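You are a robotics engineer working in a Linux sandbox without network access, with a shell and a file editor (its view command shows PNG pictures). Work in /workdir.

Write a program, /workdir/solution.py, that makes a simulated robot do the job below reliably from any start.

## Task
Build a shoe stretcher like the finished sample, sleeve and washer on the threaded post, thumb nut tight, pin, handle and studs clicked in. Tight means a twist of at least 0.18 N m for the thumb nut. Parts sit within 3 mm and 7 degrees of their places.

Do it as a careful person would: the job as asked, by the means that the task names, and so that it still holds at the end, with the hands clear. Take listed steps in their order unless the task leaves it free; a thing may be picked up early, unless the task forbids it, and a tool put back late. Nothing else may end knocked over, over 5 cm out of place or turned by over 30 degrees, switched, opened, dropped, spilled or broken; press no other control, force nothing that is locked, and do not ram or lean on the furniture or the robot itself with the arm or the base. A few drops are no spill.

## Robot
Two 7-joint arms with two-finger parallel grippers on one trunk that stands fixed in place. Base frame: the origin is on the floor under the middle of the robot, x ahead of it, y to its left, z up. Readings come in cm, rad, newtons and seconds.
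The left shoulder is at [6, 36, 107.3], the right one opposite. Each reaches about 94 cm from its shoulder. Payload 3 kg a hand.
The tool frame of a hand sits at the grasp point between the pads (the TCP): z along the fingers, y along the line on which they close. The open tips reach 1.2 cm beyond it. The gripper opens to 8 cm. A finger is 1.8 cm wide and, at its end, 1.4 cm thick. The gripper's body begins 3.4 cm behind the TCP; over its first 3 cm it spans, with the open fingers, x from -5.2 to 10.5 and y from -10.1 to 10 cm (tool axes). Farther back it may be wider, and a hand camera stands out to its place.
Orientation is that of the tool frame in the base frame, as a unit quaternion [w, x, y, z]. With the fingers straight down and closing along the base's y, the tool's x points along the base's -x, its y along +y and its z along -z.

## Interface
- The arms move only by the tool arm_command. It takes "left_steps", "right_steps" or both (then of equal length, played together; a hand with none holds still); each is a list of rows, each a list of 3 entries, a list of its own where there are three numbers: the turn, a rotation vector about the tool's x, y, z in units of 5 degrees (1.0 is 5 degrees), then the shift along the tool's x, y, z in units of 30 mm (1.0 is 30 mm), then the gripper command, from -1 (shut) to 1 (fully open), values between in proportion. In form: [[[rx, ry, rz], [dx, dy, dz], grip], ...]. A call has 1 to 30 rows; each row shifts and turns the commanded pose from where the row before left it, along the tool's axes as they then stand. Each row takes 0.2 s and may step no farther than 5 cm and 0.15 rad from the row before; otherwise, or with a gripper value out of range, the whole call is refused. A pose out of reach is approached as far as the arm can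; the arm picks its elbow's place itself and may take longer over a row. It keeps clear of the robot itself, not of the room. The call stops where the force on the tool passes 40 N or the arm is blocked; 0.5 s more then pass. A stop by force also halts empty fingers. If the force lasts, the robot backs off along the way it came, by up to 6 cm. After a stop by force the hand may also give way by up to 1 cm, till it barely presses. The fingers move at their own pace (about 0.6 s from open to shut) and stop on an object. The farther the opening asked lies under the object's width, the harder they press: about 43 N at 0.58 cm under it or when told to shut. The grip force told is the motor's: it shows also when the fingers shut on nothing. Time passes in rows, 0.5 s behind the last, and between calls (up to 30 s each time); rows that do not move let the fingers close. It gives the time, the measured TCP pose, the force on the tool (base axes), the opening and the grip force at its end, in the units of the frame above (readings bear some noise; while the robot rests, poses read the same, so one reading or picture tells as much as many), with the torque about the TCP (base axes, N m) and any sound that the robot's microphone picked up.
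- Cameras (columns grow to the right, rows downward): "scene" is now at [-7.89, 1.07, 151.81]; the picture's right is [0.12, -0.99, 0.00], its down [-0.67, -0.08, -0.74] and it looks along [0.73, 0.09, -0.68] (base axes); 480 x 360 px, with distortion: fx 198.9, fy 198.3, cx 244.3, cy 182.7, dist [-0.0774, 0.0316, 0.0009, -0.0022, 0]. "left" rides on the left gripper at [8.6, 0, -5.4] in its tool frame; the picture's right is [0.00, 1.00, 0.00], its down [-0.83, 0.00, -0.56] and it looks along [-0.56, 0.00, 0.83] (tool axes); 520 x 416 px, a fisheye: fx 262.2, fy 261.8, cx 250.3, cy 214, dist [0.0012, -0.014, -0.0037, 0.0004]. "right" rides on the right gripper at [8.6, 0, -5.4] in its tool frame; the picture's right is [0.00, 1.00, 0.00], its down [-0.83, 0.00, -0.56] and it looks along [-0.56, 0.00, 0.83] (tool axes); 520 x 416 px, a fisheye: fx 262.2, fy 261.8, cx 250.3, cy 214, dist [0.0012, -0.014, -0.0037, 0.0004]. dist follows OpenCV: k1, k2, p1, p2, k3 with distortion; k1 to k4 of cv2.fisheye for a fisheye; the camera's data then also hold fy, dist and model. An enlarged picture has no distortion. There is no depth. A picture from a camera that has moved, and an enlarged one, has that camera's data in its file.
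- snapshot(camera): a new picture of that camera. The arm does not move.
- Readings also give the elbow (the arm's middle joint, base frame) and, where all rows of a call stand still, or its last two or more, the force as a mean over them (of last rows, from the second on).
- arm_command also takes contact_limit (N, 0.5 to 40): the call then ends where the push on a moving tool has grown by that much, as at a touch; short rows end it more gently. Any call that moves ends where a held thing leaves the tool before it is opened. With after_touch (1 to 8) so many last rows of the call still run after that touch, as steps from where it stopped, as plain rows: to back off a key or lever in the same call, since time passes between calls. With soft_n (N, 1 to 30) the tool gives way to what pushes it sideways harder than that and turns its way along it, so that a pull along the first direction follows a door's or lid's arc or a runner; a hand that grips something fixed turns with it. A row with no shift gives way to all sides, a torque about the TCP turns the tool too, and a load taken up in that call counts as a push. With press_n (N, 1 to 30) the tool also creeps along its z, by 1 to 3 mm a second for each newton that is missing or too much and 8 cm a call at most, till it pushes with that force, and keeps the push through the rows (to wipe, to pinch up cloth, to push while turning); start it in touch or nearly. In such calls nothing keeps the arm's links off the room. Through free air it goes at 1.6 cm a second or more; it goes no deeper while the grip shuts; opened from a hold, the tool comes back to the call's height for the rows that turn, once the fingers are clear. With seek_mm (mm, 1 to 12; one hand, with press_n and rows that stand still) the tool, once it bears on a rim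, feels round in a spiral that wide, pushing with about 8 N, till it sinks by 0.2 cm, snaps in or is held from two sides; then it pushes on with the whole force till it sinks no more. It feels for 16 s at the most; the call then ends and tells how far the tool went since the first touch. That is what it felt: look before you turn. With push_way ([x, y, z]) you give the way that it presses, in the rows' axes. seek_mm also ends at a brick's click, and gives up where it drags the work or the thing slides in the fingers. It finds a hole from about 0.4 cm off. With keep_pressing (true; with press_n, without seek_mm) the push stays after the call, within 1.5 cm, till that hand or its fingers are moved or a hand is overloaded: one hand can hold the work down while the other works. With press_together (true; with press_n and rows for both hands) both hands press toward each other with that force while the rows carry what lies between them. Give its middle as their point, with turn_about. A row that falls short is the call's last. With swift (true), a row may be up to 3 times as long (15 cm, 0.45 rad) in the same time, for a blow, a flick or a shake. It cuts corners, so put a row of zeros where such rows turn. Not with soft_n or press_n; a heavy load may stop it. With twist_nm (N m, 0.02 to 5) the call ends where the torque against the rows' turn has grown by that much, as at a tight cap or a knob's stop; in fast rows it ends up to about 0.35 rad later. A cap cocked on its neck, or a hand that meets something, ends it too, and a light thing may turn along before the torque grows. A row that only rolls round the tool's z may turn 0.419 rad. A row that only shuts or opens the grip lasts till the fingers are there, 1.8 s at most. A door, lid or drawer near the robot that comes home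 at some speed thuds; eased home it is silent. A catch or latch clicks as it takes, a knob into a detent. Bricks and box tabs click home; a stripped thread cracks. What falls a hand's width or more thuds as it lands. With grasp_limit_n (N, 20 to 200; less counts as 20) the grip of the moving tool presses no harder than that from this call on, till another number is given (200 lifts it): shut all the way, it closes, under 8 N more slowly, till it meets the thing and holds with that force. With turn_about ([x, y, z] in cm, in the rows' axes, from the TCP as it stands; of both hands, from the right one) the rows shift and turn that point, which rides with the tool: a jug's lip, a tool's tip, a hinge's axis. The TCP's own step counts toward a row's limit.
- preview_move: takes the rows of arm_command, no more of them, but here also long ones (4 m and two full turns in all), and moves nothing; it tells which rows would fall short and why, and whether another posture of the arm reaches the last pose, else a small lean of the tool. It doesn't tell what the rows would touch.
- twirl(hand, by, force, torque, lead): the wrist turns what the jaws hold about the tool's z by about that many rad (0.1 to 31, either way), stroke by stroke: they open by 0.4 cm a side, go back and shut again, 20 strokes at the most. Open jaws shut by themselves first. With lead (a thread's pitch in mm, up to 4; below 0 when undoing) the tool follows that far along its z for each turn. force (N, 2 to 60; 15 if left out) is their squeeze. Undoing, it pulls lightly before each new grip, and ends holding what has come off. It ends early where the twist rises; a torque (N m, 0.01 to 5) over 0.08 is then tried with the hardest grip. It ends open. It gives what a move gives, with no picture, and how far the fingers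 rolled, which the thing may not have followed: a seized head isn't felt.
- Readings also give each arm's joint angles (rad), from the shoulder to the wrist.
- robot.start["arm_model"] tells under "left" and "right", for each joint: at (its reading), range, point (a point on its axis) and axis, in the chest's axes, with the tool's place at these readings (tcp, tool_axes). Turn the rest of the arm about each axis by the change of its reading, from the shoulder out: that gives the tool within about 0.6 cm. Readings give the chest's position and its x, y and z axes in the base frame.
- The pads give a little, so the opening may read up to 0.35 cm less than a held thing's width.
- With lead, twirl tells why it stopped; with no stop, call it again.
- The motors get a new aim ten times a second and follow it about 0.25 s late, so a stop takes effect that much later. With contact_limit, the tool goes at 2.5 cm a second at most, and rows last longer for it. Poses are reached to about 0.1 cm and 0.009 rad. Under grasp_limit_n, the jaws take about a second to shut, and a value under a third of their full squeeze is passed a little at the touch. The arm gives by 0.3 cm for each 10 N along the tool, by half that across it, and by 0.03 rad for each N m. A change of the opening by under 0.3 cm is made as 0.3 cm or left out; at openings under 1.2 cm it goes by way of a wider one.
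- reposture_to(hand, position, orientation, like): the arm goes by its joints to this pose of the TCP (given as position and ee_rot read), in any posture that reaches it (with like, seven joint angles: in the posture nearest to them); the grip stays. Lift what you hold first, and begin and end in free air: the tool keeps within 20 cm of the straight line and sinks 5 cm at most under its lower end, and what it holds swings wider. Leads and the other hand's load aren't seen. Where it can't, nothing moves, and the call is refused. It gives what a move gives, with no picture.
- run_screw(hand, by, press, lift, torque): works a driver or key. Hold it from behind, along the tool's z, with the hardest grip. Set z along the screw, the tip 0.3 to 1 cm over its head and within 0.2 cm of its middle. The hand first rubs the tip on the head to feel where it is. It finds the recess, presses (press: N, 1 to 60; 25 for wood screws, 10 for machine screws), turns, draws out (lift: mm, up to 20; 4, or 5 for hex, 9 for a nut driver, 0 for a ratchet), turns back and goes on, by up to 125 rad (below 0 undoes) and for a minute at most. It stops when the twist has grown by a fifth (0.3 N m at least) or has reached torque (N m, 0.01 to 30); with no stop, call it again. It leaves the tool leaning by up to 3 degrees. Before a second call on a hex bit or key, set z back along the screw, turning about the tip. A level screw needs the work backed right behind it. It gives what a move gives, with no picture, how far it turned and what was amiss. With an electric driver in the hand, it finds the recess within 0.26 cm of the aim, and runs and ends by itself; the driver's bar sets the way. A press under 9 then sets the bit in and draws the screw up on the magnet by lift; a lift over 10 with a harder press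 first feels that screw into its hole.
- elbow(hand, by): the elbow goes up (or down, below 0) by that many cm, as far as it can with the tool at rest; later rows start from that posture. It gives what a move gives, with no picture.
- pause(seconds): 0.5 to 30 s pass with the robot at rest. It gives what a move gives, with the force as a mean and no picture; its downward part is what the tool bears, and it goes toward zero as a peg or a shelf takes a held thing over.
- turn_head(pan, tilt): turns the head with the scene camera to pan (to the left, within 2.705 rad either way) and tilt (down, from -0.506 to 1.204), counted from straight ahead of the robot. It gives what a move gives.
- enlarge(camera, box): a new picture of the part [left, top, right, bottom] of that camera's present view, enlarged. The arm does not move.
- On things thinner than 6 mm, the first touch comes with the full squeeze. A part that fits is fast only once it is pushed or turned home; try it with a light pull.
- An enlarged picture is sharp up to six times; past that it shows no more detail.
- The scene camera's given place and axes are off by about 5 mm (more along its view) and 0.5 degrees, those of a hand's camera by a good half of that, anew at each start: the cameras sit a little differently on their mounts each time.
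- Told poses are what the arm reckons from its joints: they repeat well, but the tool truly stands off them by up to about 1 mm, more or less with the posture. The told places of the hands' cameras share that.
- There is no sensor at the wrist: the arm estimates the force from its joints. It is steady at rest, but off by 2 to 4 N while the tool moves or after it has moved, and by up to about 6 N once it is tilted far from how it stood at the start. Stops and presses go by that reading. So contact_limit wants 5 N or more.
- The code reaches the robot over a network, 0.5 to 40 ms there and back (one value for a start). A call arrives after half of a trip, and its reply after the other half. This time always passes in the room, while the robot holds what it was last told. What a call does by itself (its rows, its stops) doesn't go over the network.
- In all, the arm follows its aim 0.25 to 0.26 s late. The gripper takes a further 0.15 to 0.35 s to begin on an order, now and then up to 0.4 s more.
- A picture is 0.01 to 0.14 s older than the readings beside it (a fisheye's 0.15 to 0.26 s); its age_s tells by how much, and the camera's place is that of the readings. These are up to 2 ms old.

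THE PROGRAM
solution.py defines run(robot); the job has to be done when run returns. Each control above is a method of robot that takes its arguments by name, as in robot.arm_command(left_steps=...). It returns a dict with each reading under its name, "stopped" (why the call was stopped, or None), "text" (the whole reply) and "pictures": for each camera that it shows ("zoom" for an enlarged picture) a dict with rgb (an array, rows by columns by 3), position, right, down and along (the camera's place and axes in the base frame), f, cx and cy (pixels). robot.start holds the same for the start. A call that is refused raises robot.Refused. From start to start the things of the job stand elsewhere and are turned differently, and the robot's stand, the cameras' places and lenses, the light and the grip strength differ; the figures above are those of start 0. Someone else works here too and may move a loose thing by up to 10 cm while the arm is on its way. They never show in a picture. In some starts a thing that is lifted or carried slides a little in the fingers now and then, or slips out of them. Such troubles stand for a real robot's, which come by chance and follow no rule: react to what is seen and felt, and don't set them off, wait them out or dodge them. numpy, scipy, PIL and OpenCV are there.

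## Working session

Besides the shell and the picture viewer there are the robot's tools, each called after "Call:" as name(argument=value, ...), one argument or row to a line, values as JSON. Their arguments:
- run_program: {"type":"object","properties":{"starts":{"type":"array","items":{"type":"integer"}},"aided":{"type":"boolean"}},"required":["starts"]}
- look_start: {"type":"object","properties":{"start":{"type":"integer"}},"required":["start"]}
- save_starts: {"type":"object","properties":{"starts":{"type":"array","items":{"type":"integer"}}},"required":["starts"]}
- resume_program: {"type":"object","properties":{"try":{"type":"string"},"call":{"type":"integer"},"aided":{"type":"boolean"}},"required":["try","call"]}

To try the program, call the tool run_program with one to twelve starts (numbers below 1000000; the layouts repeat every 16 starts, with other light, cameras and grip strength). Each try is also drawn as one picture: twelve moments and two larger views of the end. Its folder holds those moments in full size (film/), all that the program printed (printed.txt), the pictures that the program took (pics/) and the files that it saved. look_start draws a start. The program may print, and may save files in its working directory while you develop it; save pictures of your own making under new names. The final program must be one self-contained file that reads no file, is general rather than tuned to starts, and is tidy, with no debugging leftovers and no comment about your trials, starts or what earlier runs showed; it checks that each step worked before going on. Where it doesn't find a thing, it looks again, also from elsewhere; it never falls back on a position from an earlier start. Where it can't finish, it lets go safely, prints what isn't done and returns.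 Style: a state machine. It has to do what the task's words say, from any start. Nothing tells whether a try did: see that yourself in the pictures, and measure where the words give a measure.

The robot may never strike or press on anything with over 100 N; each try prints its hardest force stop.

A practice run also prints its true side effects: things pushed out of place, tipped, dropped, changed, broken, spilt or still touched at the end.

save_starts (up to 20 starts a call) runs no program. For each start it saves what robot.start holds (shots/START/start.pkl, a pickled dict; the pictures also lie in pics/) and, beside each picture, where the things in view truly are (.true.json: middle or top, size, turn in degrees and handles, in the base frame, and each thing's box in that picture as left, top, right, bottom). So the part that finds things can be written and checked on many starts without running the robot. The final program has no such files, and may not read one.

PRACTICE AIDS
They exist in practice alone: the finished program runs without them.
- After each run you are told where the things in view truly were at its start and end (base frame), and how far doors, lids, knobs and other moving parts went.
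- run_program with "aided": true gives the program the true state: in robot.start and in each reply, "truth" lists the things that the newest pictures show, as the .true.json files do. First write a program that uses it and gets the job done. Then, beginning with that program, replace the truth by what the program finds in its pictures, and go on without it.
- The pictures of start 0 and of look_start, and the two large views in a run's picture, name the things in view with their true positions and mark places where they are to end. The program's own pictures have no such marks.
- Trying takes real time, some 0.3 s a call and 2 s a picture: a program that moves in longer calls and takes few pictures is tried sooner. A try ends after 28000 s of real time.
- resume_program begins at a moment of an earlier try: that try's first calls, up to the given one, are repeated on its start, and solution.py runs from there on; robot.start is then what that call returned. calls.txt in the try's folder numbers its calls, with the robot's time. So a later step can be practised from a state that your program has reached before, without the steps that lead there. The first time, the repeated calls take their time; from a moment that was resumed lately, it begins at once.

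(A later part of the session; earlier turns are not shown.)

```bash
cd /workdir && cat /tmp/mock1.txt; grep -v "==" runs/020_start1/notes.txt | cut -c1-170 | head -120
```

```text
11 ok 313s cpu 15  site here 16.9 handl:R6>60,-18(7.4)
12 TODO ['handle'] 216s cpu 35  site here 15.9 site here 51.4 !!there is no way to put the handle on site here 50.6
13 TODO ['heel'] 208s cpu 73  site here 69.9 nut:R5>65,17(3.7) site here 57.2 !!there is no way to put the heel on site here 56.8
14 ok 306s cpu 19  site here 20.6 handl:L15>62,32(8.2)
15 ok 309s cpu 22 {'reach right handle', 'HAND handle', 'reach right right stud'} site here 15.8 handl:R6>57,-31(6.9)
[6 3s] calibrate left 0.94 [ 8.94 -0.29 -6.01]
[12 6s] calibrate right 0.95 [ 8.66  0.21 -5.76]
[16 10s]   found sample 0.88 [85.81  9.47 76.01] 0
[21 18s]   found sample 0.99 [85.88  9.42 76.01] 0
[26 18s]   found frame 0.99 [71.92 -0.96 76.04] -6
[28 18s]   found right toe 0.95 [75.45 12.76 76.05] -11
[28 18s]   found left toe 0.99 [71.98  9.27 76.01] 7
[29 18s]   found heel 0.94 [ 78.21 -45.54  76.1 ] -160
[31 18s]   found bridge 0.89 [ 68.17 -34.69  77.21] 81
[31 18s]   found rest block 0.97 [ 68.16 -34.69  75.96] 81
[34 18s]   found handle 0.90 [ 78.77 -23.23  76.9 ] 5
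[35 18s]   found nut 0.98 [ 68.18 -45.71  76.09] 21
[36 18s]   found sleeve 0.99 [63.13  5.52 76.03] 0
[44 18s]   found peg block 0.72 [ 62.26 -12.3   76.05] -88
[44 18s]   found right stud 1.00 [61.98 -5.45 78.19] -88
[44 18s]   found left stud 1.00 [61.83 -0.75 78.19] -88
[46 18s]   found pin 0.83 [ 62.15 -10.29  78.77] -88
[47 18s]   found washer 0.88 [ 62.7  -23.44  78.89] -88
[47 18s] site here 13.6
[47 18s] plan sleeve left grasp 0 cost 0.0 to None
[52 48s]   see sleeve sup 0.66 seen 1.00 [63.15  5.56 75.88] moved [ 0.02  0.04 -0.12] [-0.1 -0.1 -0. ]
[54 53s]   closed, off [ 0.14  0.06 -0.07] gap 1.28 of 1.4
[55 53s]   in hand sup 1.00 seen 0.65 moved [-0.02  0.01 -0.12] [0. 0. 0.] gap 1.28
[60 58s]   frame sup 0.56 seen 0.61 [71.93 -0.95 75.95] moved [ 0.02  0.01 -0.05] [ 0.1  0.3 -0.3]
[61 58s]   in hand sup 1.00 seen 0.65 moved [ 0.01 -0.01 -0.  ] [ 0.1 -0.1  0. ] gap 1.28
[63 61s]   aligned [0.03 0.   4.79] depth 2.20
[64 65s]   down [0.02 0.06 2.18] [-0.4  0.8  2.4]
[67 67s]   frame sup 0.90 seen 0.61 [72.21 -0.77 75.98] moved [0.27 0.18 0.03] [-0. -0.  0.]
[67 67s]   see sleeve sup 0.89 seen 0.85 [72.28 -0.81 76.3 ] moved [ 0.08 -0.03  0.02] [ 0.1 -0.1 -0. ]
[67 67s] CHECK sleeve left 0.02 askew 0.3 True
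[67 67s] plan right toe left grasp 0 cost 0.2 to None
[71 71s]   see right toe sup 0.95 seen 1.00 [75.54 12.88 76.01] moved [0.09 0.13 0.01] [ 0.  -0.1 -0.1]
[76 78s]   closed, off [ 0.01 -0.05  0.03] gap 2.77 of 2.9
[77 78s]   in hand sup 0.98 seen 0.90 moved [ 0.03  0.02 -0.02] [ 0.3 -0.1 -0.1] gap 2.77
[83 84s]   frame sup 0.78 seen 0.41 [72.16 -0.9  75.88] moved [-0.04 -0.12 -0.12] [-0.   0.2 -0.1]
[84 84s]   in hand sup 0.97 seen 0.90 moved [-0.01  0.01  0.  ] [ 0.  -0.  -0.1] gap 2.77
[88 89s]   aligned [ 0.   -0.01  3.7 ] depth 0.00
[89 91s]   > stopped in row 10 (left hand): touch
[89 91s]   down [-0.03 -0.01  2.82] [0.  1.2 1. ]
[91 92s]   in hand sup 0.97 seen 0.90 moved [-0.01 -0.   -0.01] [ 0.1 -0.2 -0.1] gap 2.77
[95 95s]   aligned [-0.02  0.15  3.08] depth 0.00
[96 100s]   down [0.04 0.15 0.15] [0.6 0.3 2.9]
[99 103s]   frame sup 0.72 seen 0.49 [72.2  -0.73 75.9 ] moved [0.04 0.16 0.01] [0.  0.  0.3]
[99 103s]   see right toe sup 0.96 seen 0.98 [72.24 -0.72 76.25] moved [0.05 0.01 0.05] [ 0.  -0.3 -0.2]
[99 103s] CHECK right toe left 0.05 askew 0.3 True
[99 103s] plan left toe left grasp 12 cost 3.6 to None
[103 106s]   see left toe sup 0.95 seen 1.00 [72.05  9.31 76.03] moved [0.07 0.04 0.03] [ 0.1  0.4 -0.2]
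[106 110s]   closed, off [ 0.03 -0.03  0.05] gap 1.87 of 2.1
[107 110s]   in hand sup 0.86 seen 0.93 moved [ 0.06 -0.   -0.03] [-1.3  0.   0.1] gap 1.87
[112 115s]   frame sup 0.65 seen 0.42 [72.13 -0.9  76.01] moved [-0.07 -0.17  0.01] [-0.3  0.  -0.5]
[113 115s]   in hand sup 0.89 seen 0.93 moved [-0.01  0.01  0.  ] [-0.5 -0.   0.2] gap 1.87
[117 119s]   aligned [0.06 0.   3.73] depth 0.00
[118 125s]   down [-0.07  0.02 -0.  ] [-0.2  0.6  3.6]
[121 128s]   frame sup 0.79 seen 0.63 [72.09 -0.75 76.  ] moved [-0.04  0.16 -0.01] [ 0.  -0.   0.7]
[121 128s]   see left toe sup 0.98 seen 0.98 [72.01 -0.81 76.24] moved [-0.08 -0.06 -0.06] [ 0.4  0.6 -0.8]
[121 128s] CHECK left toe left -0.06 askew 1.1 True
[121 128s] plan bridge right grasp 0 cost 0.6 to None
[127 139s]   see bridge sup 0.56 seen 0.94 [ 68.11 -34.69  77.17] moved [-0.05  0.   -0.03] [ 0.3 -0.1  0. ]
[129 143s]   closed, off [ 0.03  0.02 -0.  ] gap 1.72 of 1.8
[130 143s]   in hand sup 0.93 seen 0.76 moved [-0.01  0.01 -0.04] [-0.2  0.2  0.2] gap 1.72
[135 150s]   frame sup 0.52 seen 0.51 [72.14 -0.73 75.91] moved [ 0.05  0.02 -0.09] [ 0.3 -0.4 -0.5]
[136 150s]   in hand sup 0.95 seen 0.77 moved [-0.01 -0.01  0.01] [ 0.1 -0.1  0.1] gap 1.72
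[140 154s]   aligned [0.02 0.05 2.  ] depth 0.13
[141 157s]   down [-0.03  0.09  0.15] [-1.7 -0.7  2.5]
[144 160s]   frame sup 0.76 seen 0.52 [72.13 -0.72 75.9 ] moved [-0.01  0.01 -0.01] [-0.1  0.2  0.4]
[144 160s]   see bridge sup 0.98 seen 0.89 [72.07 -0.65 79.05] moved [-0.05  0.08  0.05] [-0.1  0.3 -0. ]
[144 160s] CHECK bridge left 0.05 askew 0.3 True
[144 160s] plan washer right grasp 0 cost 0.2 to None
[148 164s]   see washer sup 0.72 seen 0.93 [ 62.66 -23.41  78.82] moved [-0.04  0.03 -0.08] [-0.  -0.4  0. ]
[150 168s]   closed, off [-0.01  0.04  0.  ] gap 1.68 of 1.8
[151 168s]   in hand sup 0.93 seen 0.64 moved [-0.05 -0.   -0.03] [ 1.7 -0.2  0. ] gap 1.68
[156 172s]   frame sup 0.59 seen 0.55 [72.17 -0.86 76.17] moved [ 0.04 -0.15  0.17] [-0.2 -0.2 -0.2]
[157 172s]   in hand sup 0.83 seen 0.75 moved [ 0.02  0.   -0.01] [0. 0. 0.] gap 1.68
[160 176s]   aligned [0.01 0.02 1.63] depth 0.00
[161 179s]   down [-0.02  0.01  0.16] [-0.9  0.2  3.5]
[164 181s]   frame sup 0.71 seen 0.63 [72.05 -0.74 76.11] moved [-0.12  0.12 -0.05] [-0.3  0.3 -0.3]
[164 181s]   see washer sup 0.77 seen 0.86 [72.01 -0.78 79.56] moved [-0.05 -0.07 -0.01] [ 0.1 -0.7  0. ]
[164 181s] CHECK washer left -0.01 askew 0.7 True
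[164 181s] plan nut right grasp 0 cost 0.2 to None
[168 186s]   see nut sup 0.57 seen 1.00 [ 68.12 -45.67  75.99] moved [-0.06  0.04 -0.01] [ 0.1 -0.3  0.2]
[171 191s]   closed, off [0.01 0.06 0.02] gap 2.62 of 2.7
[172 191s]   in hand sup 0.95 seen 0.72 moved [ 0.03  0.01 -0.05] [-0.2  0.3  0.3] gap 2.62
[178 198s]   frame sup 0.41 seen 0.63 [72.14 -0.75 76.04] moved [ 0.09 -0.    0.04] [-0.2 -0.2  0.9]
[178 198s] SETBACK the frame is not where it was
[180 204s]   in hand sup 0.97 seen 0.72 moved [0.01 0.   0.  ] [-0.   0.1 -0. ] gap 2.62
[190 218s]   found sample 0.96 [85.95  9.27 76.06] 0
[191 218s]   found peg block 0.90 [ 62.26 -12.22  76.08] -88
[192 218s]   found frame 0.97 [72.09 -0.83 76.02] -6
[193 218s]   found heel 0.99 [ 78.17 -45.52  76.1 ] -160
[194 218s]   found rest block 0.97 [ 68.22 -34.6   75.9 ] 81
[195 218s]   found right stud 1.00 [62.   -5.45 78.22] -88
[196 218s]   found left stud 1.00 [61.84 -0.76 78.22] -88
[199 218s]   found handle 0.79 [ 78.71 -23.18  76.89] 5
[200 218s]   found nut 1.00 [ 68.09 -45.65  76.12] -8
[206 218s]   found pin 0.80 [ 62.15 -10.26  78.82] -88
[206 218s] plan nut right grasp 0 cost 0.2 to None
[212 236s]   see nut sup 0.56 seen 1.00 [ 68.1  -45.65  76.  ] moved [0.01 0.   0.02] [0. 0. 0.]
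[216 242s]   closed, off [-0.    0.04  0.01] gap 2.62 of 2.7
[217 242s]   in hand sup 0.97 seen 0.72 moved [ 0.07  0.01 -0.03] [-0.4  0.4  0.1] gap 2.62
[222 249s]   frame sup 0.33 seen 0.63 [72.2  -0.75 75.86] moved [ 0.11  0.08 -0.14] [-0.5 -0.1 -0.3]
[222 249s] SETBACK the frame is not where it was
[224 254s]   in hand sup 0.99 seen 0.72 moved [0. 0. 0.] [-0.   0.1 -0.1] gap 2.62
[237 270s]   found sample 0.98 [85.99  9.41 76.13] 0
[238 270s]   found peg block 0.95 [ 62.26 -12.21  76.09] -88
[239 270s]   found frame 0.96 [72.13 -0.77 76.03] -6
[240 270s]   found heel 0.97 [ 78.2  -45.48  76.12] -160
[241 270s]   found rest block 0.99 [ 68.22 -34.65  75.96] 81
[243 270s]   found right stud 1.00 [62.04 -5.42 78.24] -88
[244 270s]   found left stud 1.00 [61.87 -0.74 78.19] -88
[245 270s]   found handle 0.95 [ 78.76 -23.15  76.95] 5
[246 270s]   found nut 0.99 [ 68.25 -45.57  76.06] -8
[248 270s]   found pin 0.82 [ 62.22 -10.2   78.85] -88
[248 270s] plan nut right grasp 0 cost 0.2 to None
[254 281s]   see nut sup 0.55 seen 1.00 [ 68.1  -45.61  76.04] moved [-0.15 -0.04  0.04] [-0.1  0.2 -0.4]
[259 287s]   closed, off [-0.03  0.04  0.04] gap 2.6 of 2.7
[260 287s]   in hand sup 0.97 seen 0.72 moved [-0.04  0.01  0.01] [-0.2  0.2 -0.1] gap 2.6
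[265 294s]   frame sup 0.40 seen 0.62 [72.19 -0.65 75.99] moved [ 0.06  0.13 -0.01] [ 0.2  0.  -0.2]
[265 294s] SETBACK the frame is not where it was
[267 299s]   in hand sup 1.00 seen 0.72 moved [-0.    0.01  0.  ] [-0.  -0.  -0.1] gap 2.6
[281 316s]   found sample 0.99 [85.82  9.43 75.97] 0
```

```bash
cd /workdir && ls runs/020_start1 | head -30; cat dev/mont.py; python3 - <<'E'
import cv2,numpy as np
a=[cv2.imread('runs/020_start1/'+f) for f in('o_052_see_sleeve.jpg','o_178_frame.jpg')]
cv2.imwrite('pics/m.png',np.vstack(a))
E
```

```text
calls.txt
film
film.png
log.pkl
notes.txt
o_052_see_sleeve.jpg
o_055_hand.jpg
o_060_frame.jpg
o_061_hand.jpg
o_067_frame.jpg
o_067_see_sleeve.jpg
o_071_see_righttoe.jpg
o_077_hand.jpg
o_083_frame.jpg
o_084_hand.jpg
o_091_hand.jpg
o_099_frame.jpg
o_099_see_righttoe.jpg
o_103_see_lefttoe.jpg
o_107_hand.jpg
o_112_frame.jpg
o_113_hand.jpg
o_121_frame.jpg
o_121_see_lefttoe.jpg
o_127_see_bridge.jpg
o_130_hand.jpg
o_135_frame.jpg
o_136_hand.jpg
o_144_frame.jpg
o_144_see_bridge.jpg
import sys,cv2,numpy as np
# usage: mont.py out cols size files...
out,cols,size=sys.argv[1],int(sys.argv[2]),int(sys.argv[3])
ims=[]
for f in sys.argv[4:]:
    im=cv2.imread(f); s=size/max(im.shape[:2]); im=cv2.resize(im,None,fx=s,fy=s,interpolation=cv2.INTER_AREA if s<1 else cv2.INTER_CUBIC)
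    cv2.putText(im,f.split('/')[-1][:-4],(3,12),0,0.4,(0,255,255),1); ims.append(im)
H=max(i.shape[0] for i in ims); W=max(i.shape[1] for i in ims)
rows=(len(ims)+cols-1)//cols
M=np.zeros((rows*H,cols*W,3),np.uint8)
for i,im in enumerate(ims): M[i//cols*H:i//cols*H+im.shape[0],i%cols*W:i%cols*W+im.shape[1]]=im
cv2.imwrite(out,M)
```

View /workdir/pics/m.png

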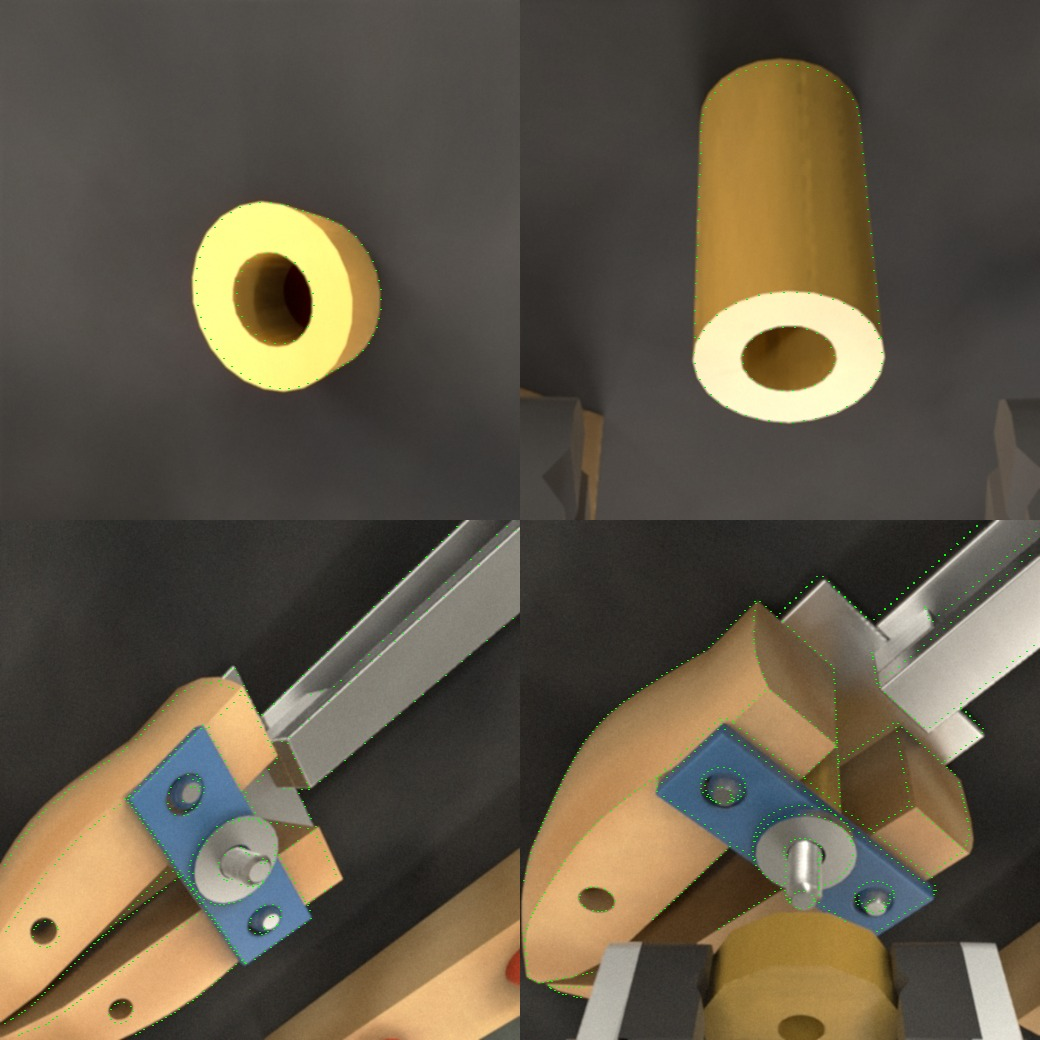

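```bash
cd /workdir && python3 - <<'E'
import pickle,numpy as np
np.set_printoptions(precision=3,suppress=True)
L=pickle.load(open('runs/020_start1/log.pkl','rb'))
for i in list(range(48,68))+list(range(173,179)):
    n,k,o=L[i]; s='left' if i<100 else 'right'
    p=o['pictures']
    ex=''
    if n=='arm_command':
        r=k.get(s+'_steps') or k.get('right_steps'); ex='%d rows last %.1fcm %.2frad'%(len(r),np.linalg.norm(r[-1][1])*3,np.radians(np.linalg.norm(r[-1][0])*5))
    print(i,n,o.get('time'),o.get(s+'_position'),o.get(s+'_ee_rot'),{c:(v.get('age_s'),np.array(v['position'])) for c,v in p.items()},ex)
print(L[52][2].keys()); print(L[52][2]['text']); print(L[52][2]['truth'])
E
```

```text
48 arm_command 44.3 [71.81, 8.05, 100.14] [0.0, 0.0, 1.0, 0.0] {} 14 rows last 3.1cm 0.01rad
49 arm_command 47.4 [69.5, -0.83, 83.88] [-0.001, 0.501, 0.866, 0.001] {} 12 rows last 1.5cm 0.09rad
50 enlarge None None None {'zoom': (0.175, array([65.22,  6.62, 89.31]))} 
51 arm_command 48.5 [63.12, 5.58, 80.71] [0.002, 0.498, 0.867, -0.001] {} 3 rows last 3.2cm 0.01rad
52 enlarge None None None {'zoom': (0.188, array([58.75, 13.05, 86.06]))} 
53 arm_command 52.1 [63.15, 5.43, 78.53] [0.0, 0.502, 0.865, -0.001] {} 8 rows last 0.3cm 0.00rad
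54 arm_command 53.2 [63.16, 5.42, 78.52] [0.0, 0.502, 0.865, -0.001] {} 1 rows last 0.0cm 0.00rad
55 enlarge None None None {'zoom': (0.183, array([58.89, 12.95, 83.91]))} 
56 arm_command 54.5 [63.12, 5.43, 81.97] [0.0, 0.502, 0.865, -0.001] {} 2 rows last 1.8cm 0.00rad
57 arm_command 56.6 [71.99, -10.04, 85.36] [0.0, 0.54, 0.841, 0.001] {} 8 rows last 2.4cm 0.03rad
58 enlarge None None None {'zoom': (0.16, array([68.41, -2.2 , 90.73]))} 
59 arm_command 58.0 [71.99, -1.17, 84.4] [0.001, 0.545, 0.839, 0.002] {} 4 rows last 2.3cm 0.02rad
60 enlarge None None None {'zoom': (0.17, array([68.47,  6.72, 89.81]))} 
61 enlarge None None None {'zoom': (0.171, array([68.49,  6.74, 89.8 ]))} 
62 arm_command 60.0 [72.05, -1.02, 83.49] [-0.003, 0.545, 0.839, 0.001] {} 3 rows last 0.3cm 0.00rad
63 arm_command 60.7 [72.03, -1.11, 83.55] [-0.003, 0.545, 0.839, 0.001] {} 1 rows last 0.1cm 0.00rad
64 arm_command 64.8 [72.06, -1.08, 80.94] [-0.002, 0.545, 0.839, 0.002] {} 18 rows last 0.1cm 0.00rad
65 arm_command 66.0 [71.94, -1.14, 80.96] [-0.005, 0.545, 0.839, 0.0] {} 1 rows last 0.0cm 0.00rad
66 arm_command 67.1 [71.96, -1.08, 83.84] [-0.006, 0.545, 0.839, 0.0] {} 3 rows last 1.0cm 0.00rad
67 enlarge None None None {'zoom': (0.18, array([68.5 ,  6.8 , 89.32]))} 
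173 arm_command 192.5 [68.04, -45.71, 84.42] [0.004, -0.059, 0.998, -0.001] {} 4 rows last 1.7cm 0.00rad
174 arm_command 196.6 [72.3, 8.25, 84.39] [-0.004, 0.902, -0.432, -0.003] {} 18 rows last 3.0cm 0.10rad
175 arm_command 197.3 [72.05, 8.31, 84.45] [-0.005, 0.904, -0.428, -0.002] {} 1 rows last 0.3cm 0.01rad
176 enlarge None None None {'zoom': (0.198, array([77.47,  1.55, 89.82]))} 
177 arm_command 198.5 [72.05, -0.67, 83.43] [-0.001, 0.904, -0.427, -0.005] {} 3 rows last 3.0cm 0.01rad
178 enlarge None None None {'zoom': (0.188, array([77.52, -7.43, 88.75]))} 
dict_keys(['stopped', 'text', '6.02 times; it has an f, cx and cy of its own', 'truth', 'pictures'])
6.02 times; it has an f, cx and cy of its own
[{'name': 'stretcher frame', 'centre': [71.3, -7.8, 78.4], 'size': [5.0, 23.9, 4.8], 'yaw': -6.0, 'tilt': 0, 'foot_top_z': [76.0, 80.8]}, {'name': 'spreader sleeve', 'centre': [63.2, 5.6, 77.3], 'size': [1.4, 1.4, 2.7], 'yaw': 151.0, 'tilt': 0, 'foot_top_z': [76.0, 78.7]}, {'name': 'left toe half', 'centre': [69.7, 13.2, 77.4], 'size': [3.4, 11.8, 2.8], 'yaw': 7.0, 'tilt': 0, 'foot_top_z': [76.0, 78.8]}, {'name': 'right toe half', 'centre': [78.1, 16.5, 77.4], 'size': [3.4, 11.8, 2.8], 'yaw': -11.0, 'tilt': 0, 'foot_top_z': [76.0, 78.8]}, {'name': 'bridge plate', 'centre': [68.1, -34.7, 77.4], 'size': [5.4, 1.8, 0.4], 'yaw': -99.0, 'tilt': 0, 'foot_top_z': [77.2, 77.6]}, {'name': 'washer', 'centre': [62.6, -23.4, 79.0], 'size': [1.8, 1.8, 0.2], 'yaw': -88.0, 'tilt': 0, 'foot_top_z': [78.9, 79.1]}, {'name': 'stretcher heel', 'centre': [78.2, -45.6, 78.0], 'size': [4.6, 5.0, 4.0], 'yaw': -160.0, 'tilt': 0, 'foot_top_z': [76.0, 80.0]}, {'name': 'thumb nut', 'centre': [68.1, -45.7, 76.7], 'size': [2.8, 2.8, 1.4], 'yaw': -159.0, 'tilt': 0, 'foot_top_z': [76.0, 77.4]}, {'name':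 'lock pin', 'centre': [62.2, -10.2, 78.0], 'size': [1.7, 1.7, 4.0], 'yaw': -88.0, 'tilt': 0, 'foot_top_z': [76.0, 80.0]}, {'name': 'stretcher handle', 'centre': [78.6, -21.5, 76.7], 'size': [6.4, 1.6, 5.0], 'yaw': 5.0, 'tilt': 87, 'foot_top_z': [75.8, 77.6]}, {'name': 'pressure stud', 'centre': [61.9, -0.7, 78.4], 'size': [1.8, 1.8, 2.1], 'yaw': -88.0, 'tilt': 0, 'foot_top_z': [77.3, 79.4]}, {'name': 'pressure stud', 'centre': [62.0, -5.4, 78.4], 'size': [1.8, 1.8, 2.1], 'yaw': -88.0, 'tilt': 0, 'foot_top_z': [77.3, 79.4]}, {'name': 'peg block', 'centre': [62.3, -12.2, 77.4], 'size': [27.0, 3.6, 2.9], 'yaw': -88.0, 'tilt': 0, 'foot_top_z': [76.0, 78.9]}, {'name': 'finished sample stretcher', 'centre': [86.0, 5.0, 78.8], 'size': [7.1, 28.9, 5.6], 'yaw': 0.0, 'tilt': 0, 'foot_top_z': [76.0, 81.6]}, {'name': 'sample sign', 'centre': [87.0, -17.5, 77.7], 'size': [9.0, 4.0, 3.5], 'yaw': -90.0, 'tilt': 0, 'foot_top_z': [76.0, 79.5]}, {'name': 'inspection card', 'centre': [98.0, -5.0, 76.1], 'size': [12.7, 7.6, 0.2], 'yaw': -86.0, 'tilt': 0, 'foot_top_z': [75.9, 76.3]}]
```

```bash
cd /workdir && grep -v "==\|found" runs/020_start4/notes.txt | cut -c1-150 | awk '/plan washer/{p=1} p' | grep -v "in hand" | head -150
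```

```text
[139 160s] plan washer right grasp 0 cost 0.1 to None
[143 163s]   see washer sup 0.55 seen 0.91 [ 59.68 -15.64  78.76] moved [-0.11  0.03 -0.14] [-0.  0. -0.]
[146 167s]   closed, off [-0.01  0.04 -0.04] gap 1.67 of 1.8
[152 172s]   frame sup 0.43 seen 0.58 [69.07 -5.58 75.91] moved [-0.18 -0.06 -0.09] [0.4 0.  0. ]
[152 172s] SETBACK the frame is not where it was
[178 190s] plan washer right grasp 0 cost 0.1 to None
[183 212s]   see washer sup 0.59 seen 0.39 [ 59.58 -15.7   78.61] moved [-0.25 -0.03 -0.15] [ 0.  -0.1  0. ]
[186 216s]   closed, off [ 0.04 -0.03 -0.06] gap 1.7 of 1.8
[193 222s]   frame sup 0.50 seen 0.59 [69.4  -5.53 75.67] moved [ 0.13 -0.07 -0.33] [-0.1 -0.   0.2]
[198 227s]   aligned [0.04 0.03 1.6 ] depth 0.38
[199 230s]   > stopped in row 9 (right hand): touch
[199 230s]   down [0.02 0.06 0.65] [-1.  -2.1  4. ]
[205 234s]   aligned [-0.12 -0.04  1.11] depth 0.38
[206 236s]   down [-0.13  0.04  0.61] [ 1.  -3.2  7.8]
[212 240s]   aligned [0.22 0.03 0.66] depth 0.38
[213 241s]   down [0.2  0.03 0.65] [-1.3 -4.1  8.5]
[219 245s]   aligned [-0.06  0.17  0.62] depth 0.38
[220 247s]   down [-0.   0.2  0.6] [-0.9 -2.   6.3]
[226 251s]   aligned [ 0.04 -0.17  0.63] depth 0.38
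[227 252s]   down [ 0.05 -0.16  0.61] [-2.3  0.2  7.4]
[230 254s]   aligned [-0.34 -0.02  0.65] depth 0.38
[231 255s]   down [-0.28 -0.01  0.63] [-1.9 -0.6  7.4]
[237 260s]   aligned [ 0.37 -0.    0.63] depth 0.38
[238 261s]   down [0.39 0.01 0.62] [-4.1 -1.9  6.6]
[244 265s]   aligned [-0.16  0.17  0.75] depth 0.38
[245 266s]   down [-0.1   0.16  0.63] [-0.7 -1.8  6.9]
[251 270s]   aligned [ 0.1  -0.04  0.66] depth 0.45
[252 271s]   down [ 0.24 -0.15  0.64] [-2.4  1.6  5.9]
[256 274s]   aligned [-0.19 -0.14  0.64] depth 0.38
[257 275s]   down [-0.16 -0.1   0.63] [-1.9 -1.9  8. ]
[260 278s]   aligned [0.16 0.15 0.65] depth 0.45
[261 279s]   down [0.24 0.15 0.63] [-5.  -3.2  5.8]
[263 280s] SETBACK the washer does not go on
[284 289s] plan washer right grasp 0 cost 0.2 to None
[290 302s]   frame sup 0.44 seen 0.16 [69.76 -5.42 75.51] moved [ 0.26  0.05 -0.49] [ 0.2 -0.1  0.4]
[290 302s] SETBACK the frame is not where it was
[308 311s] plan washer right grasp 0 cost 0.2 to None
[315 330s]   frame sup 0.37 seen 0.15 [69.51 -5.48 75.87] moved [-0.   -0.03 -0.13] [-0.1  0.3  0.1]
[315 330s] SETBACK the frame is not where it was
[328 339s] plan washer right grasp 0 cost 0.2 to None
[335 352s]   frame sup 0.45 seen 0.16 [69.69 -5.46 75.74] moved [ 0.18  0.   -0.26] [-0.2 -0.1  0. ]
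[335 352s] SETBACK the frame is not where it was
[356 362s] plan washer right grasp 0 cost 0.2 to None
[361 386s]   frame sup 0.50 seen 0.15 [69.62 -5.5  75.8 ] moved [ 0.08 -0.1  -0.2 ] [-0.2  0.1 -0.3]
[361 386s]   see washer sup 0.65 seen 0.65 [69.71 -5.38 79.24] moved [ 0.17  0.02 -0.21] [ 0.5 -0.7 -0. ]
[367 393s]   closed, off [-0.02  0.06  0.  ] gap 1.73 of 1.8
[369 394s]   aligned [-0.01  0.03  0.03] depth 0.15
[370 395s]   down [-0.    0.04  0.04] [-0.5  0.6  2.6]
[373 397s]   frame sup 0.79 seen 0.63 [69.4  -5.48 75.75] moved [-0.22  0.01 -0.05] [0.4 0.2 0.7]
[373 397s]   see washer sup 0.97 seen 0.66 [69.44 -5.53 79.3 ] moved [ 0.02 -0.04  0.09] [-0.1 -0.   0. ]
[373 397s] CHECK washer left 0.09 askew 0.2 True
[373 397s] plan nut right grasp 0 cost 0.2 to None
[377 401s]   see nut sup 0.60 seen 1.00 [ 63.76 -30.14  75.84] moved [-0.15  0.01 -0.16] [ 0.   0.1 -0.1]
[381 406s]   closed, off [ 0.1  -0.02 -0.06] gap 2.55 of 2.7
[387 414s]   frame sup 0.57 seen 0.66 [69.4  -5.28 75.67] moved [ 0.    0.2  -0.33] [0.2 0.4 0.4]
[390 417s]   aligned [ 0.   -0.01  1.41] depth 0.00
[391 419s]   > stopped in row 5 (right hand): touch
[391 419s]   down [-0.02 -0.05  1.33] [ 0.4 -0.2  2. ]
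[397 423s]   aligned [-0.11  0.06  1.38] depth 0.00
[398 425s]   > stopped in row 8 (right hand): touch
[398 425s]   down [-0.17 -0.04  0.82] [-2.4 -1.6  0.6]
[398 425s]   nut left 0.82 frame [69.4  -5.28 75.67] 4.8 tcp [69.63 -5.45 81.69]
[400 431s]   spun [-0.2  -0.13  0.1 ] [-2.8  1.1 14.1] [69.74 -5.22 81.5 ]
[405 436s]   frame sup 0.59 seen 0.42 [69.58 -5.53 75.72] moved [ 0.17 -0.25  0.05] [-0.4 -0.3 -1.7]
[405 436s]   see nut sup 1.00 seen 1.00 [69.69 -5.53 80.08] moved [ 0.1  -0.01  0.59] [ 0.3  0.6 -6.4]
[408 440s]   closed, off [-0.01 -0.02 -0.05] gap 2.52 of 2.7
[408 440s]   nut left 0.66 frame [69.58 -5.53 75.72] 3.1 tcp [69.68 -5.55 81.64]
[410 446s]   spun [-0.04  0.06  0.11] [-0.7 -1.6 14. ] [69.88 -5.53 81.5 ]
[415 452s]   frame sup 0.64 seen 0.46 [69.49 -5.54 75.68] moved [-0.09 -0.01 -0.04] [0.2 0.2 1.3]
[415 452s]   see nut sup 1.00 seen 1.00 [69.55 -5.54 79.87] moved [0.04 0.01 0.39] [ 0.1  0.5 -6.3]
[418 455s]   closed, off [-0.02 -0.01  0.01] gap 2.52 of 2.7
[418 455s]   nut left 0.49 frame [69.49 -5.54 75.68] 4.5 tcp [69.56 -5.56 81.49]
[420 462s]   spun [-0.12 -0.13  0.31] [-5.6 -1.3 15.8] [69.69 -5.43 81.37]
[425 467s]   frame sup 0.65 seen 0.45 [69.58 -5.44 75.71] moved [0.09 0.1  0.03] [-0.4 -0.2 -3.2]
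[425 467s]   see nut sup 0.98 seen 1.00 [69.69 -5.44 80.  ] moved [ 0.11 -0.02  0.6 ] [ 0.5  0.6 -8.6]
[427 470s]   closed, off [ 0.04  0.02 -0.01] gap 2.52 of 2.7
[427 470s]   nut left 0.59 frame [69.58 -5.44 75.71] 1.3 tcp [69.66 -5.41 81.6 ]
[429 476s]   spun [-0.26 -0.24  0.15] [-2.1 -1.7 15.7] [69.96 -5.49 81.44]
[434 482s]   frame sup 0.69 seen 0.44 [69.46 -5.44 75.71] moved [-0.12 -0.   -0.  ] [ 0.5 -0.   0.8]
[434 482s]   see nut sup 1.00 seen 1.00 [69.53 -5.45 79.84] moved [0.06 0.01 0.58] [ 0.   0.5 -8.6]
[436 485s]   closed, off [-0.05  0.07  0.05] gap 2.52 of 2.7
[436 485s]   nut left 0.43 frame [69.46 -5.44 75.71] 2.1 tcp [69.6  -5.42 81.5 ]
[438 491s]   spun [-0.08 -0.27  0.07] [-7.8 -1.5 15.9] [69.62 -5.36 81.33]
[443 497s]   frame sup 0.68 seen 0.44 [69.49 -5.29 75.74] moved [0.03 0.15 0.03] [-0.1 -0.1  1. ]
[443 497s]   see nut sup 1.00 seen 1.00 [69.57 -5.31 79.88] moved [ 0.08 -0.01  0.53] [ 0.1  0.6 -6.9]
[445 499s]   closed, off [-0.03 -0.01  0.01] gap 2.52 of 2.7
[445 499s]   nut left 0.44 frame [69.49 -5.29 75.74] 3.1 tcp [69.58 -5.33 81.5 ]
[447 505s]   spun [ 0.03 -0.23  0.08] [-5.  -2.2 17.6] [69.8  -5.4  81.33]
[452 511s]   frame sup 0.68 seen 0.43 [69.51 -5.38 75.76] moved [ 0.02 -0.09  0.02] [-0.1  0.  -0.4]
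[452 511s]   see nut sup 1.00 seen 1.00 [69.59 -5.39 79.83] moved [ 0.08 -0.02  0.5 ] [ 0.2  0.6 -8.7]
[454 514s]   closed, off [ 0.02 -0.03 -0.  ] gap 2.52 of 2.7
[454 514s]   nut left 0.37 frame [69.51 -5.38 75.76] 2.7 tcp [69.55 -5.41 81.44]
[456 523s]   spun [-0.2  -0.27  0.15] [-7.6 -1.  16.9] [69.72 -5.23 81.24]
[461 529s]   frame sup 0.68 seen 0.44 [69.59 -5.35 75.78] moved [0.08 0.03 0.02] [ 0.2 -0.  -0.8]
[461 529s]   see nut sup 0.98 seen 1.00 [69.68 -5.38 79.83] moved [ 0.09 -0.02  0.65] [ 0.2  0.7 -7.3]
[463 532s]   closed, off [0.02 0.04 0.01] gap 2.52 of 2.7
[463 532s]   nut left 0.35 frame [69.59 -5.35 75.78] 2.0 tcp [69.68 -5.33 81.45]
[465 540s]   spun [-0.11 -0.01  0.06] [-3.4 -2.8 16.4] [69.82 -5.33 81.27]
[470 546s]   frame sup 0.71 seen 0.43 [69.58 -5.24 75.77] moved [-0.02  0.1  -0.  ] [0.3 0.1 1.8]
[470 546s]   see nut sup 1.00 seen 1.00 [69.65 -5.26 79.72] moved [0.07 0.01 0.49] [-0.2  0.5 -6.5]
[472 549s]   closed, off [-0.06 -0.04  0.01] gap 2.52 of 2.7
[472 549s]   nut left 0.25 frame [69.58 -5.24 75.77] 3.7 tcp [69.69 -5.32 81.34]
[474 555s]   spun [ 0.01 -0.14  0.13] [-5.6 -1.6 13.1] [69.75 -5.23 81.15]
[479 561s]   frame sup 0.76 seen 0.43 [69.54 -5.31 75.82] moved [-0.04 -0.06  0.05] [-0.2 -0.2 -0.3]
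[479 561s]   see nut sup 0.98 seen 1.00 [69.6  -5.32 79.72] moved [0.07 0.01 0.56] [-0.1  0.6 -6.9]
[482 564s]   closed, off [0.04 0.01 0.03] gap 2.52 of 2.7
[482 564s]   nut left 0.20 frame [69.54 -5.31 75.82] 3.4 tcp [69.55 -5.28 81.36]
[484 570s]   spun [-0.25 -0.15  0.11] [-1.8 -3.8 17.4] [69.8  -5.35 81.18]
[489 576s]   frame sup 0.80 seen 0.42 [69.49 -5.33 75.81] moved [-0.05 -0.02 -0.02] [-0.   0.2  0.4]
[489 576s]   see nut sup 1.00 seen 1.00 [69.54 -5.33 79.63] moved [0.05 0.02 0.44] [-0.2  0.4 -7.1]
[492 580s]   closed, off [-0.02  0.02  0.01] gap 2.52 of 2.7
[492 580s]   nut left 0.12 frame [69.49 -5.33 75.81] 3.8 tcp [69.57 -5.32 81.25]
[494 582s]   twist 0.18 mean 0.01 [-3.9 -4.2 25.8] [69.74 -5.23 81.08] 2.52
[495 584s]   twist 0.15 mean 0.01 [-4.6 -3.4 25.9] [69.75 -5.26 81.08] 2.52
[496 585s]   twist 0.10 mean 0.02 [-5.6 -2.  24. ] [69.75 -5.26 81.07] 2.52
[497 586s]   twist 0.18 mean 0.05 [-5.6 -2.  24.9] [69.75 -5.23 81.01] 2.55
[498 588s]   twist 0.19 mean 0.04 [-6.2 -1.3 25.7] [69.76 -5.22 81.  ] 2.55
[499 589s]   twist 0.08 mean 0.03 [-7.  -4.8 28.2] [69.77 -5.21 80.99] 2.55
[500 590s]   twist 0.06 mean 0.02 [-7.2 -2.9 26. ] [69.78 -5.2  80.98] 2.55
[501 592s]   twist 0.05 mean -0.01 [-3.8 -2.7 23.7] [69.79 -5.19 80.92] 2.58
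[502 593s]   twist 0.29 mean 0.01 [-3.1 -3.8 23.7] [69.84 -5.18 80.64] 2.55
[503 594s]   twist 0.27 mean 0.05 [-5.2 -4.4 25. ] [69.87 -5.18 80.48] 2.55
[504 596s]   twist 0.26 mean 0.11 [-7.  -2.5 26.8] [69.87 -5.2  80.46] 2.52
[505 596s]   frame sup 0.89 seen 0.63 [69.76 -5.2  75.8 ] moved [ 0.28  0.13 -0.01] [-0.3  0.4 -1.5]
[506 597s]   twist 0.46 mean 0.20 [-4.1 -2.8 25.9] [69.92 -5.19 80.46] 2.55
[507 597s]   frame sup 0.84 seen 0.63 [69.82 -5.17 75.8 ] moved [ 0.05  0.02 -0.  ] [-0.1  0.1 -1.1]
[508 599s]   twist 0.71 mean 0.29 [-1.  -4.7 25.5] [70.   -5.21 80.47] 2.55
[512 603s]   frame sup 0.77 seen 0.53 [69.78 -5.17 75.78] moved [-0.04 -0.   -0.01] [-0.2 -0.  -8.8]
[512 603s]   see nut sup 0.95 seen 1.00 [69.79 -5.16 79.58] moved [-0.03  0.01  0.09] [-0.2 -0.4 14.5]
[512 603s] CHECK nut left 0.09 askew 0.4 True
[512 603s] plan handle right grasp 10 cost 11.6 to [ 65.07 -34.16  76.8 ]
[516 611s]   see handle sup 0.53 seen 1.00 [ 75.63 -15.94  76.64] moved [ 0.26  0.15 -0.3 ] [0.8 0.1 0.3]
[519 617s]   closed, off [-0.01  0.04  0.06] gap 6.32 of 6.4
[529 630s]   see handle sup 0.85 seen 1.00 [ 65.08 -34.09  76.77] moved [ 0.01  0.07 -0.03] [ 0.1  0.2 -0.3]
[529 630s] plan heel right grasp 0 cost 0.2 to None
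[533 636s]   see heel sup 0.84 seen 1.00 [ 63.8  -44.99  75.93] moved [ 0.05 -0.05 -0.07] [ 0.  -0.2  0. ]
[536 642s]   closed, off [-0.04 -0.01 -0.02] gap 4.52 of 4.6
[543 648s]   frame sup 0.66 seen 0.10 [69.87 -5.16 75.84] moved [ 0.09  0.01 -0.16] [-0.  -0.  -0.2]
[547 657s]   slid [0.02 0.2  0.02] [-1.6 -1.7  0.2]
[550 660s]   frame sup 0.95 seen 0.18 [69.89 -4.96 75.81] moved [ 0.02  0.2  -0.03] [-0.1  0.1  0. ]
[550 660s]   see heel sup 0.97 seen 0.89 [ 68.28 -17.33  75.87] moved [0.07 0.01 0.03] [0.3 0.2 0.2]
[550 660s] CHECK heel left -0.02 askew 0.4 True
[550 660s] plan pin right grasp 0 cost 0.0 to None
[554 666s]   see pin sup 0.50 seen 0.85 [57.59 -2.63 78.71] moved [-0.17  0.04 -0.09] [-0.2 -0.  -0. ]
[554 666s] SETBACK the pin is not where it was expected
[571 674s] plan pin right grasp 0 cost 0.0 to None
[576 686s]   see pin sup 0.52 seen 0.85 [57.64 -2.72 78.72] moved [-0.02 -0.   -0.08] [0.1 0.  0. ]
[579 691s]   closed, off [-0.04 -0.06  0.  ] gap 1.56 of 1.7
[585 695s]   frame sup 0.50 seen 0.36 [69.7  -4.87 75.84] moved [-0.16  0.09 -0.16] [ 0.  -0.1  0.8]
[590 701s]   aligned [0.03 0.05 3.1 ] depth 0.00
```

```bash
cd /workdir && python3 - <<'E'
import pickle,numpy as np
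np.set_printoptions(precision=3,suppress=True)
for st in (1,4,5,7):
    L=pickle.load(open('runs/020_start%d/log.pkl'%st,'rb'))
    print(st,[max(o.get(s+'_finger_force',0) for n,k,o in L if isinstance(o,dict)) for s in('left','right')],[np.median([o[s+'_finger_force'] for n,k,o in L if isinstance(o,dict) and o.get(s+'_finger_force',0)>15]) for s in('left','right')])
L=pickle.load(open('runs/020_start4/log.pkl','rb'))
s='right'
for i in range(472,512):
    n,k,o=L[i]
    if n!='arm_command': continue
    r=np.array([x[0]+x[1]+[x[2]] for x in k['right_steps']])
    print(i,len(r),'rz %.0f dz %.2f g %.1f'%(r[:,2].sum()*5,r[:,5].sum()*3,r[-1,6]),{a:b for a,b in k.items() if a in('press_n','contact_limit')},o[s+'_position'],o[s+'_wrist_force'],o[s+'_wrist_torque'],o[s+'_finger_gap'],o[s+'_finger_force'],o[s+'_joint angles'][6])
E
```

```text
1 [35.4, 35.6] [np.float64(34.8), np.float64(34.9)]
4 [37.7, 37.9] [np.float64(37.0), np.float64(37.0)]
5 [37.6, 37.5] [np.float64(37.0), np.float64(36.9)]
7 [34.5, 0.2] [np.float64(33.9), np.float64(nan)]
472 1 rz 0 dz 0.00 g -1.0 {} [69.69, -5.32, 81.34] [-1.9, 0.2, -1.0] [-0.17, -0.1, 0.07] 2.52 37.0 -1.876
473 3 rz 0 dz 0.00 g -1.0 {'press_n': 16} [69.74, -5.29, 81.33] [-6.4, -3.0, 16.5] [-0.23, -0.01, 0.09] 2.52 37.1 -1.874
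474 22 rz 180 dz 0.00 g -1.0 {'press_n': 16} [69.75, -5.23, 81.15] [-5.6, -1.6, 13.1] [0.01, -0.14, 0.13] 2.52 36.6 0.946
475 2 rz 0 dz -0.39 g -1.0 {} [69.75, -5.23, 81.15] [-1.2, 0.1, 6.6] [0.01, -0.01, 0.14] 2.52 37.0 0.946
476 2 rz 0 dz -0.00 g -1.0 {'contact_limit': 8.0} [69.64, -5.34, 81.16] [0.1, 2.6, 5.6] [-0.15, 0.02, 0.17] 2.52 36.7 0.944
477 1 rz 0 dz 0.00 g 0.0 {} [69.64, -5.34, 81.15] [-1.7, 0.0, -0.2] [-0.04, -0.04, 0.16] 4.11 0.0 0.944
478 8 rz -180 dz 0.00 g 0.0 {} [69.53, -5.55, 80.77] [-0.3, -0.6, 1.3] [0.0, 0.0, 0.17] 4.11 0.0 -1.881
480 2 rz 1 dz -0.56 g 0.0 {'contact_limit': 8.0} [69.67, -5.35, 81.35] [-1.5, -1.1, 0.6] [0.01, -0.12, 0.09] 4.11 0.1 -1.871
481 1 rz -1 dz 0.02 g 0.0 {'contact_limit': 8.0} [69.55, -5.3, 81.36] [-0.9, -0.7, 1.1] [0.04, -0.04, 0.23] 4.11 0.0 -1.868
482 1 rz 0 dz 0.00 g -1.0 {} [69.55, -5.28, 81.36] [-0.6, -0.4, 1.2] [0.09, -0.03, 0.2] 2.52 36.8 -1.869
483 3 rz 0 dz 0.00 g -1.0 {'press_n': 16} [69.59, -5.26, 81.35] [-6.4, -3.8, 15.9] [0.03, 0.09, 0.18] 2.52 36.7 -1.868
484 22 rz 180 dz 0.00 g -1.0 {'press_n': 16} [69.8, -5.35, 81.18] [-1.8, -3.8, 17.4] [-0.25, -0.15, 0.11] 2.52 36.8 0.951
485 2 rz 0 dz -0.52 g -1.0 {} [69.79, -5.35, 81.18] [-0.4, -2.3, 9.8] [-0.21, -0.22, 0.12] 2.52 37.3 0.951
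486 2 rz 0 dz -0.00 g -1.0 {'contact_limit': 8.0} [69.67, -5.33, 81.17] [2.2, -0.4, 8.7] [-0.15, -0.21, 0.15] 2.52 37.0 0.951
487 1 rz 0 dz 0.00 g 0.0 {} [69.67, -5.33, 81.16] [-0.7, 0.4, 2.3] [-0.12, -0.16, 0.13] 4.11 0.0 0.951
488 8 rz -180 dz 0.00 g 0.0 {} [69.34, -5.38, 80.8] [0.3, -0.3, 2.0] [0.09, 0.05, -0.06] 4.11 0.0 -1.873
490 2 rz 1 dz -0.44 g 0.0 {'contact_limit': 8.0} [69.58, -5.34, 81.27] [1.2, 0.0, 1.0] [0.02, 0.07, 0.11] 4.11 0.1 -1.859
491 1 rz -1 dz 0.03 g 0.0 {'contact_limit': 8.0} [69.56, -5.32, 81.22] [1.4, -0.1, 1.9] [-0.06, 0.11, 0.14] 4.11 0.1 -1.873
492 1 rz 0 dz 0.00 g -1.0 {} [69.57, -5.32, 81.25] [1.4, 0.3, 1.7] [-0.01, 0.22, 0.14] 2.52 37.2 -1.881
493 3 rz 0 dz 0.00 g -1.0 {'press_n': 26} [69.73, -5.23, 81.13] [-4.4, -4.0, 22.6] [-0.12, 0.07, 0.06] 2.52 37.2 -1.878
494 4 rz 15 dz 0.00 g -1.0 {'press_n': 26} [69.74, -5.23, 81.08] [-3.9, -4.2, 25.8] [-0.19, 0.15, 0.18] 2.52 37.2 -1.641
495 4 rz 15 dz 0.00 g -1.0 {'press_n': 26} [69.75, -5.26, 81.08] [-4.6, -3.4, 25.9] [-0.11, 0.21, 0.15] 2.52 36.7 -1.403
496 4 rz 15 dz 0.00 g -1.0 {'press_n': 26} [69.75, -5.26, 81.07] [-5.6, -2.0, 24.0] [-0.36, 0.17, 0.1] 2.52 36.9 -1.169
497 4 rz 15 dz 0.00 g -1.0 {'press_n': 26} [69.75, -5.23, 81.01] [-5.6, -2.0, 24.9] [-0.12, 0.04, 0.18] 2.55 36.7 -0.929
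498 4 rz 15 dz 0.00 g -1.0 {'press_n': 26} [69.76, -5.22, 81.0] [-6.2, -1.3, 25.7] [-0.46, -0.23, 0.19] 2.55 37.0 -0.693
499 4 rz 15 dz 0.00 g -1.0 {'press_n': 26} [69.77, -5.21, 80.99] [-7.0, -4.8, 28.2] [-0.23, -0.07, 0.08] 2.55 37.2 -0.457
500 4 rz 15 dz 0.00 g -1.0 {'press_n': 26} [69.78, -5.2, 80.98] [-7.2, -2.9, 26.0] [-0.13, -0.22, 0.06] 2.55 37.0 -0.223
501 4 rz 15 dz 0.00 g -1.0 {'press_n': 26} [69.79, -5.19, 80.92] [-3.8, -2.7, 23.7] [0.11, 0.04, 0.05] 2.58 37.6 -0.002
502 4 rz 15 dz 0.00 g -1.0 {'press_n': 26} [69.84, -5.18, 80.64] [-3.1, -3.8, 23.7] [0.16, -0.23, 0.29] 2.55 36.9 0.236
503 4 rz 15 dz 0.00 g -1.0 {'press_n': 26} [69.87, -5.18, 80.48] [-5.2, -4.4, 25.0] [0.08, -0.11, 0.27] 2.55 37.6 0.469
504 4 rz 15 dz 0.00 g -1.0 {'press_n': 26} [69.87, -5.2, 80.46] [-7.0, -2.5, 26.8] [-0.04, -0.31, 0.26] 2.52 37.7 0.705
506 2 rz 7 dz 0.00 g -1.0 {'press_n': 26} [69.92, -5.19, 80.46] [-4.1, -2.8, 25.9] [-0.1, -0.05, 0.46] 2.55 37.2 0.808
508 2 rz 8 dz 0.00 g -1.0 {'press_n': 26} [70.0, -5.21, 80.47] [-1.0, -4.7, 25.5] [-0.02, 0.16, 0.71] 2.55 36.4 0.923
509 3 rz 0 dz -0.76 g -1.0 {} [69.9, -5.21, 80.47] [3.5, -1.7, 12.4] [0.1, 0.05, 0.42] 2.55 37.4 0.93
510 1 rz 0 dz 0.00 g 0.0 {} [69.87, -5.21, 80.46] [0.2, -2.3, 1.6] [0.31, 0.12, 0.2] 4.05 0.1 0.927
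511 3 rz 0 dz -3.55 g 0.0 {} [69.59, -5.25, 83.25] [-0.6, -1.8, 0.7] [0.04, -0.06, 0.15] 4.05 0.1 0.935
numpy/_core/fromnumeric.py:3860: RuntimeWarning: Mean of empty slice.
  return _methods._mean(a, axis=axis, dtype=dtype,
numpy/_core/_methods.py:144: RuntimeWarning: invalid value encountered in scalar divide
  ret = ret.dtype.type(ret / rcount)
```

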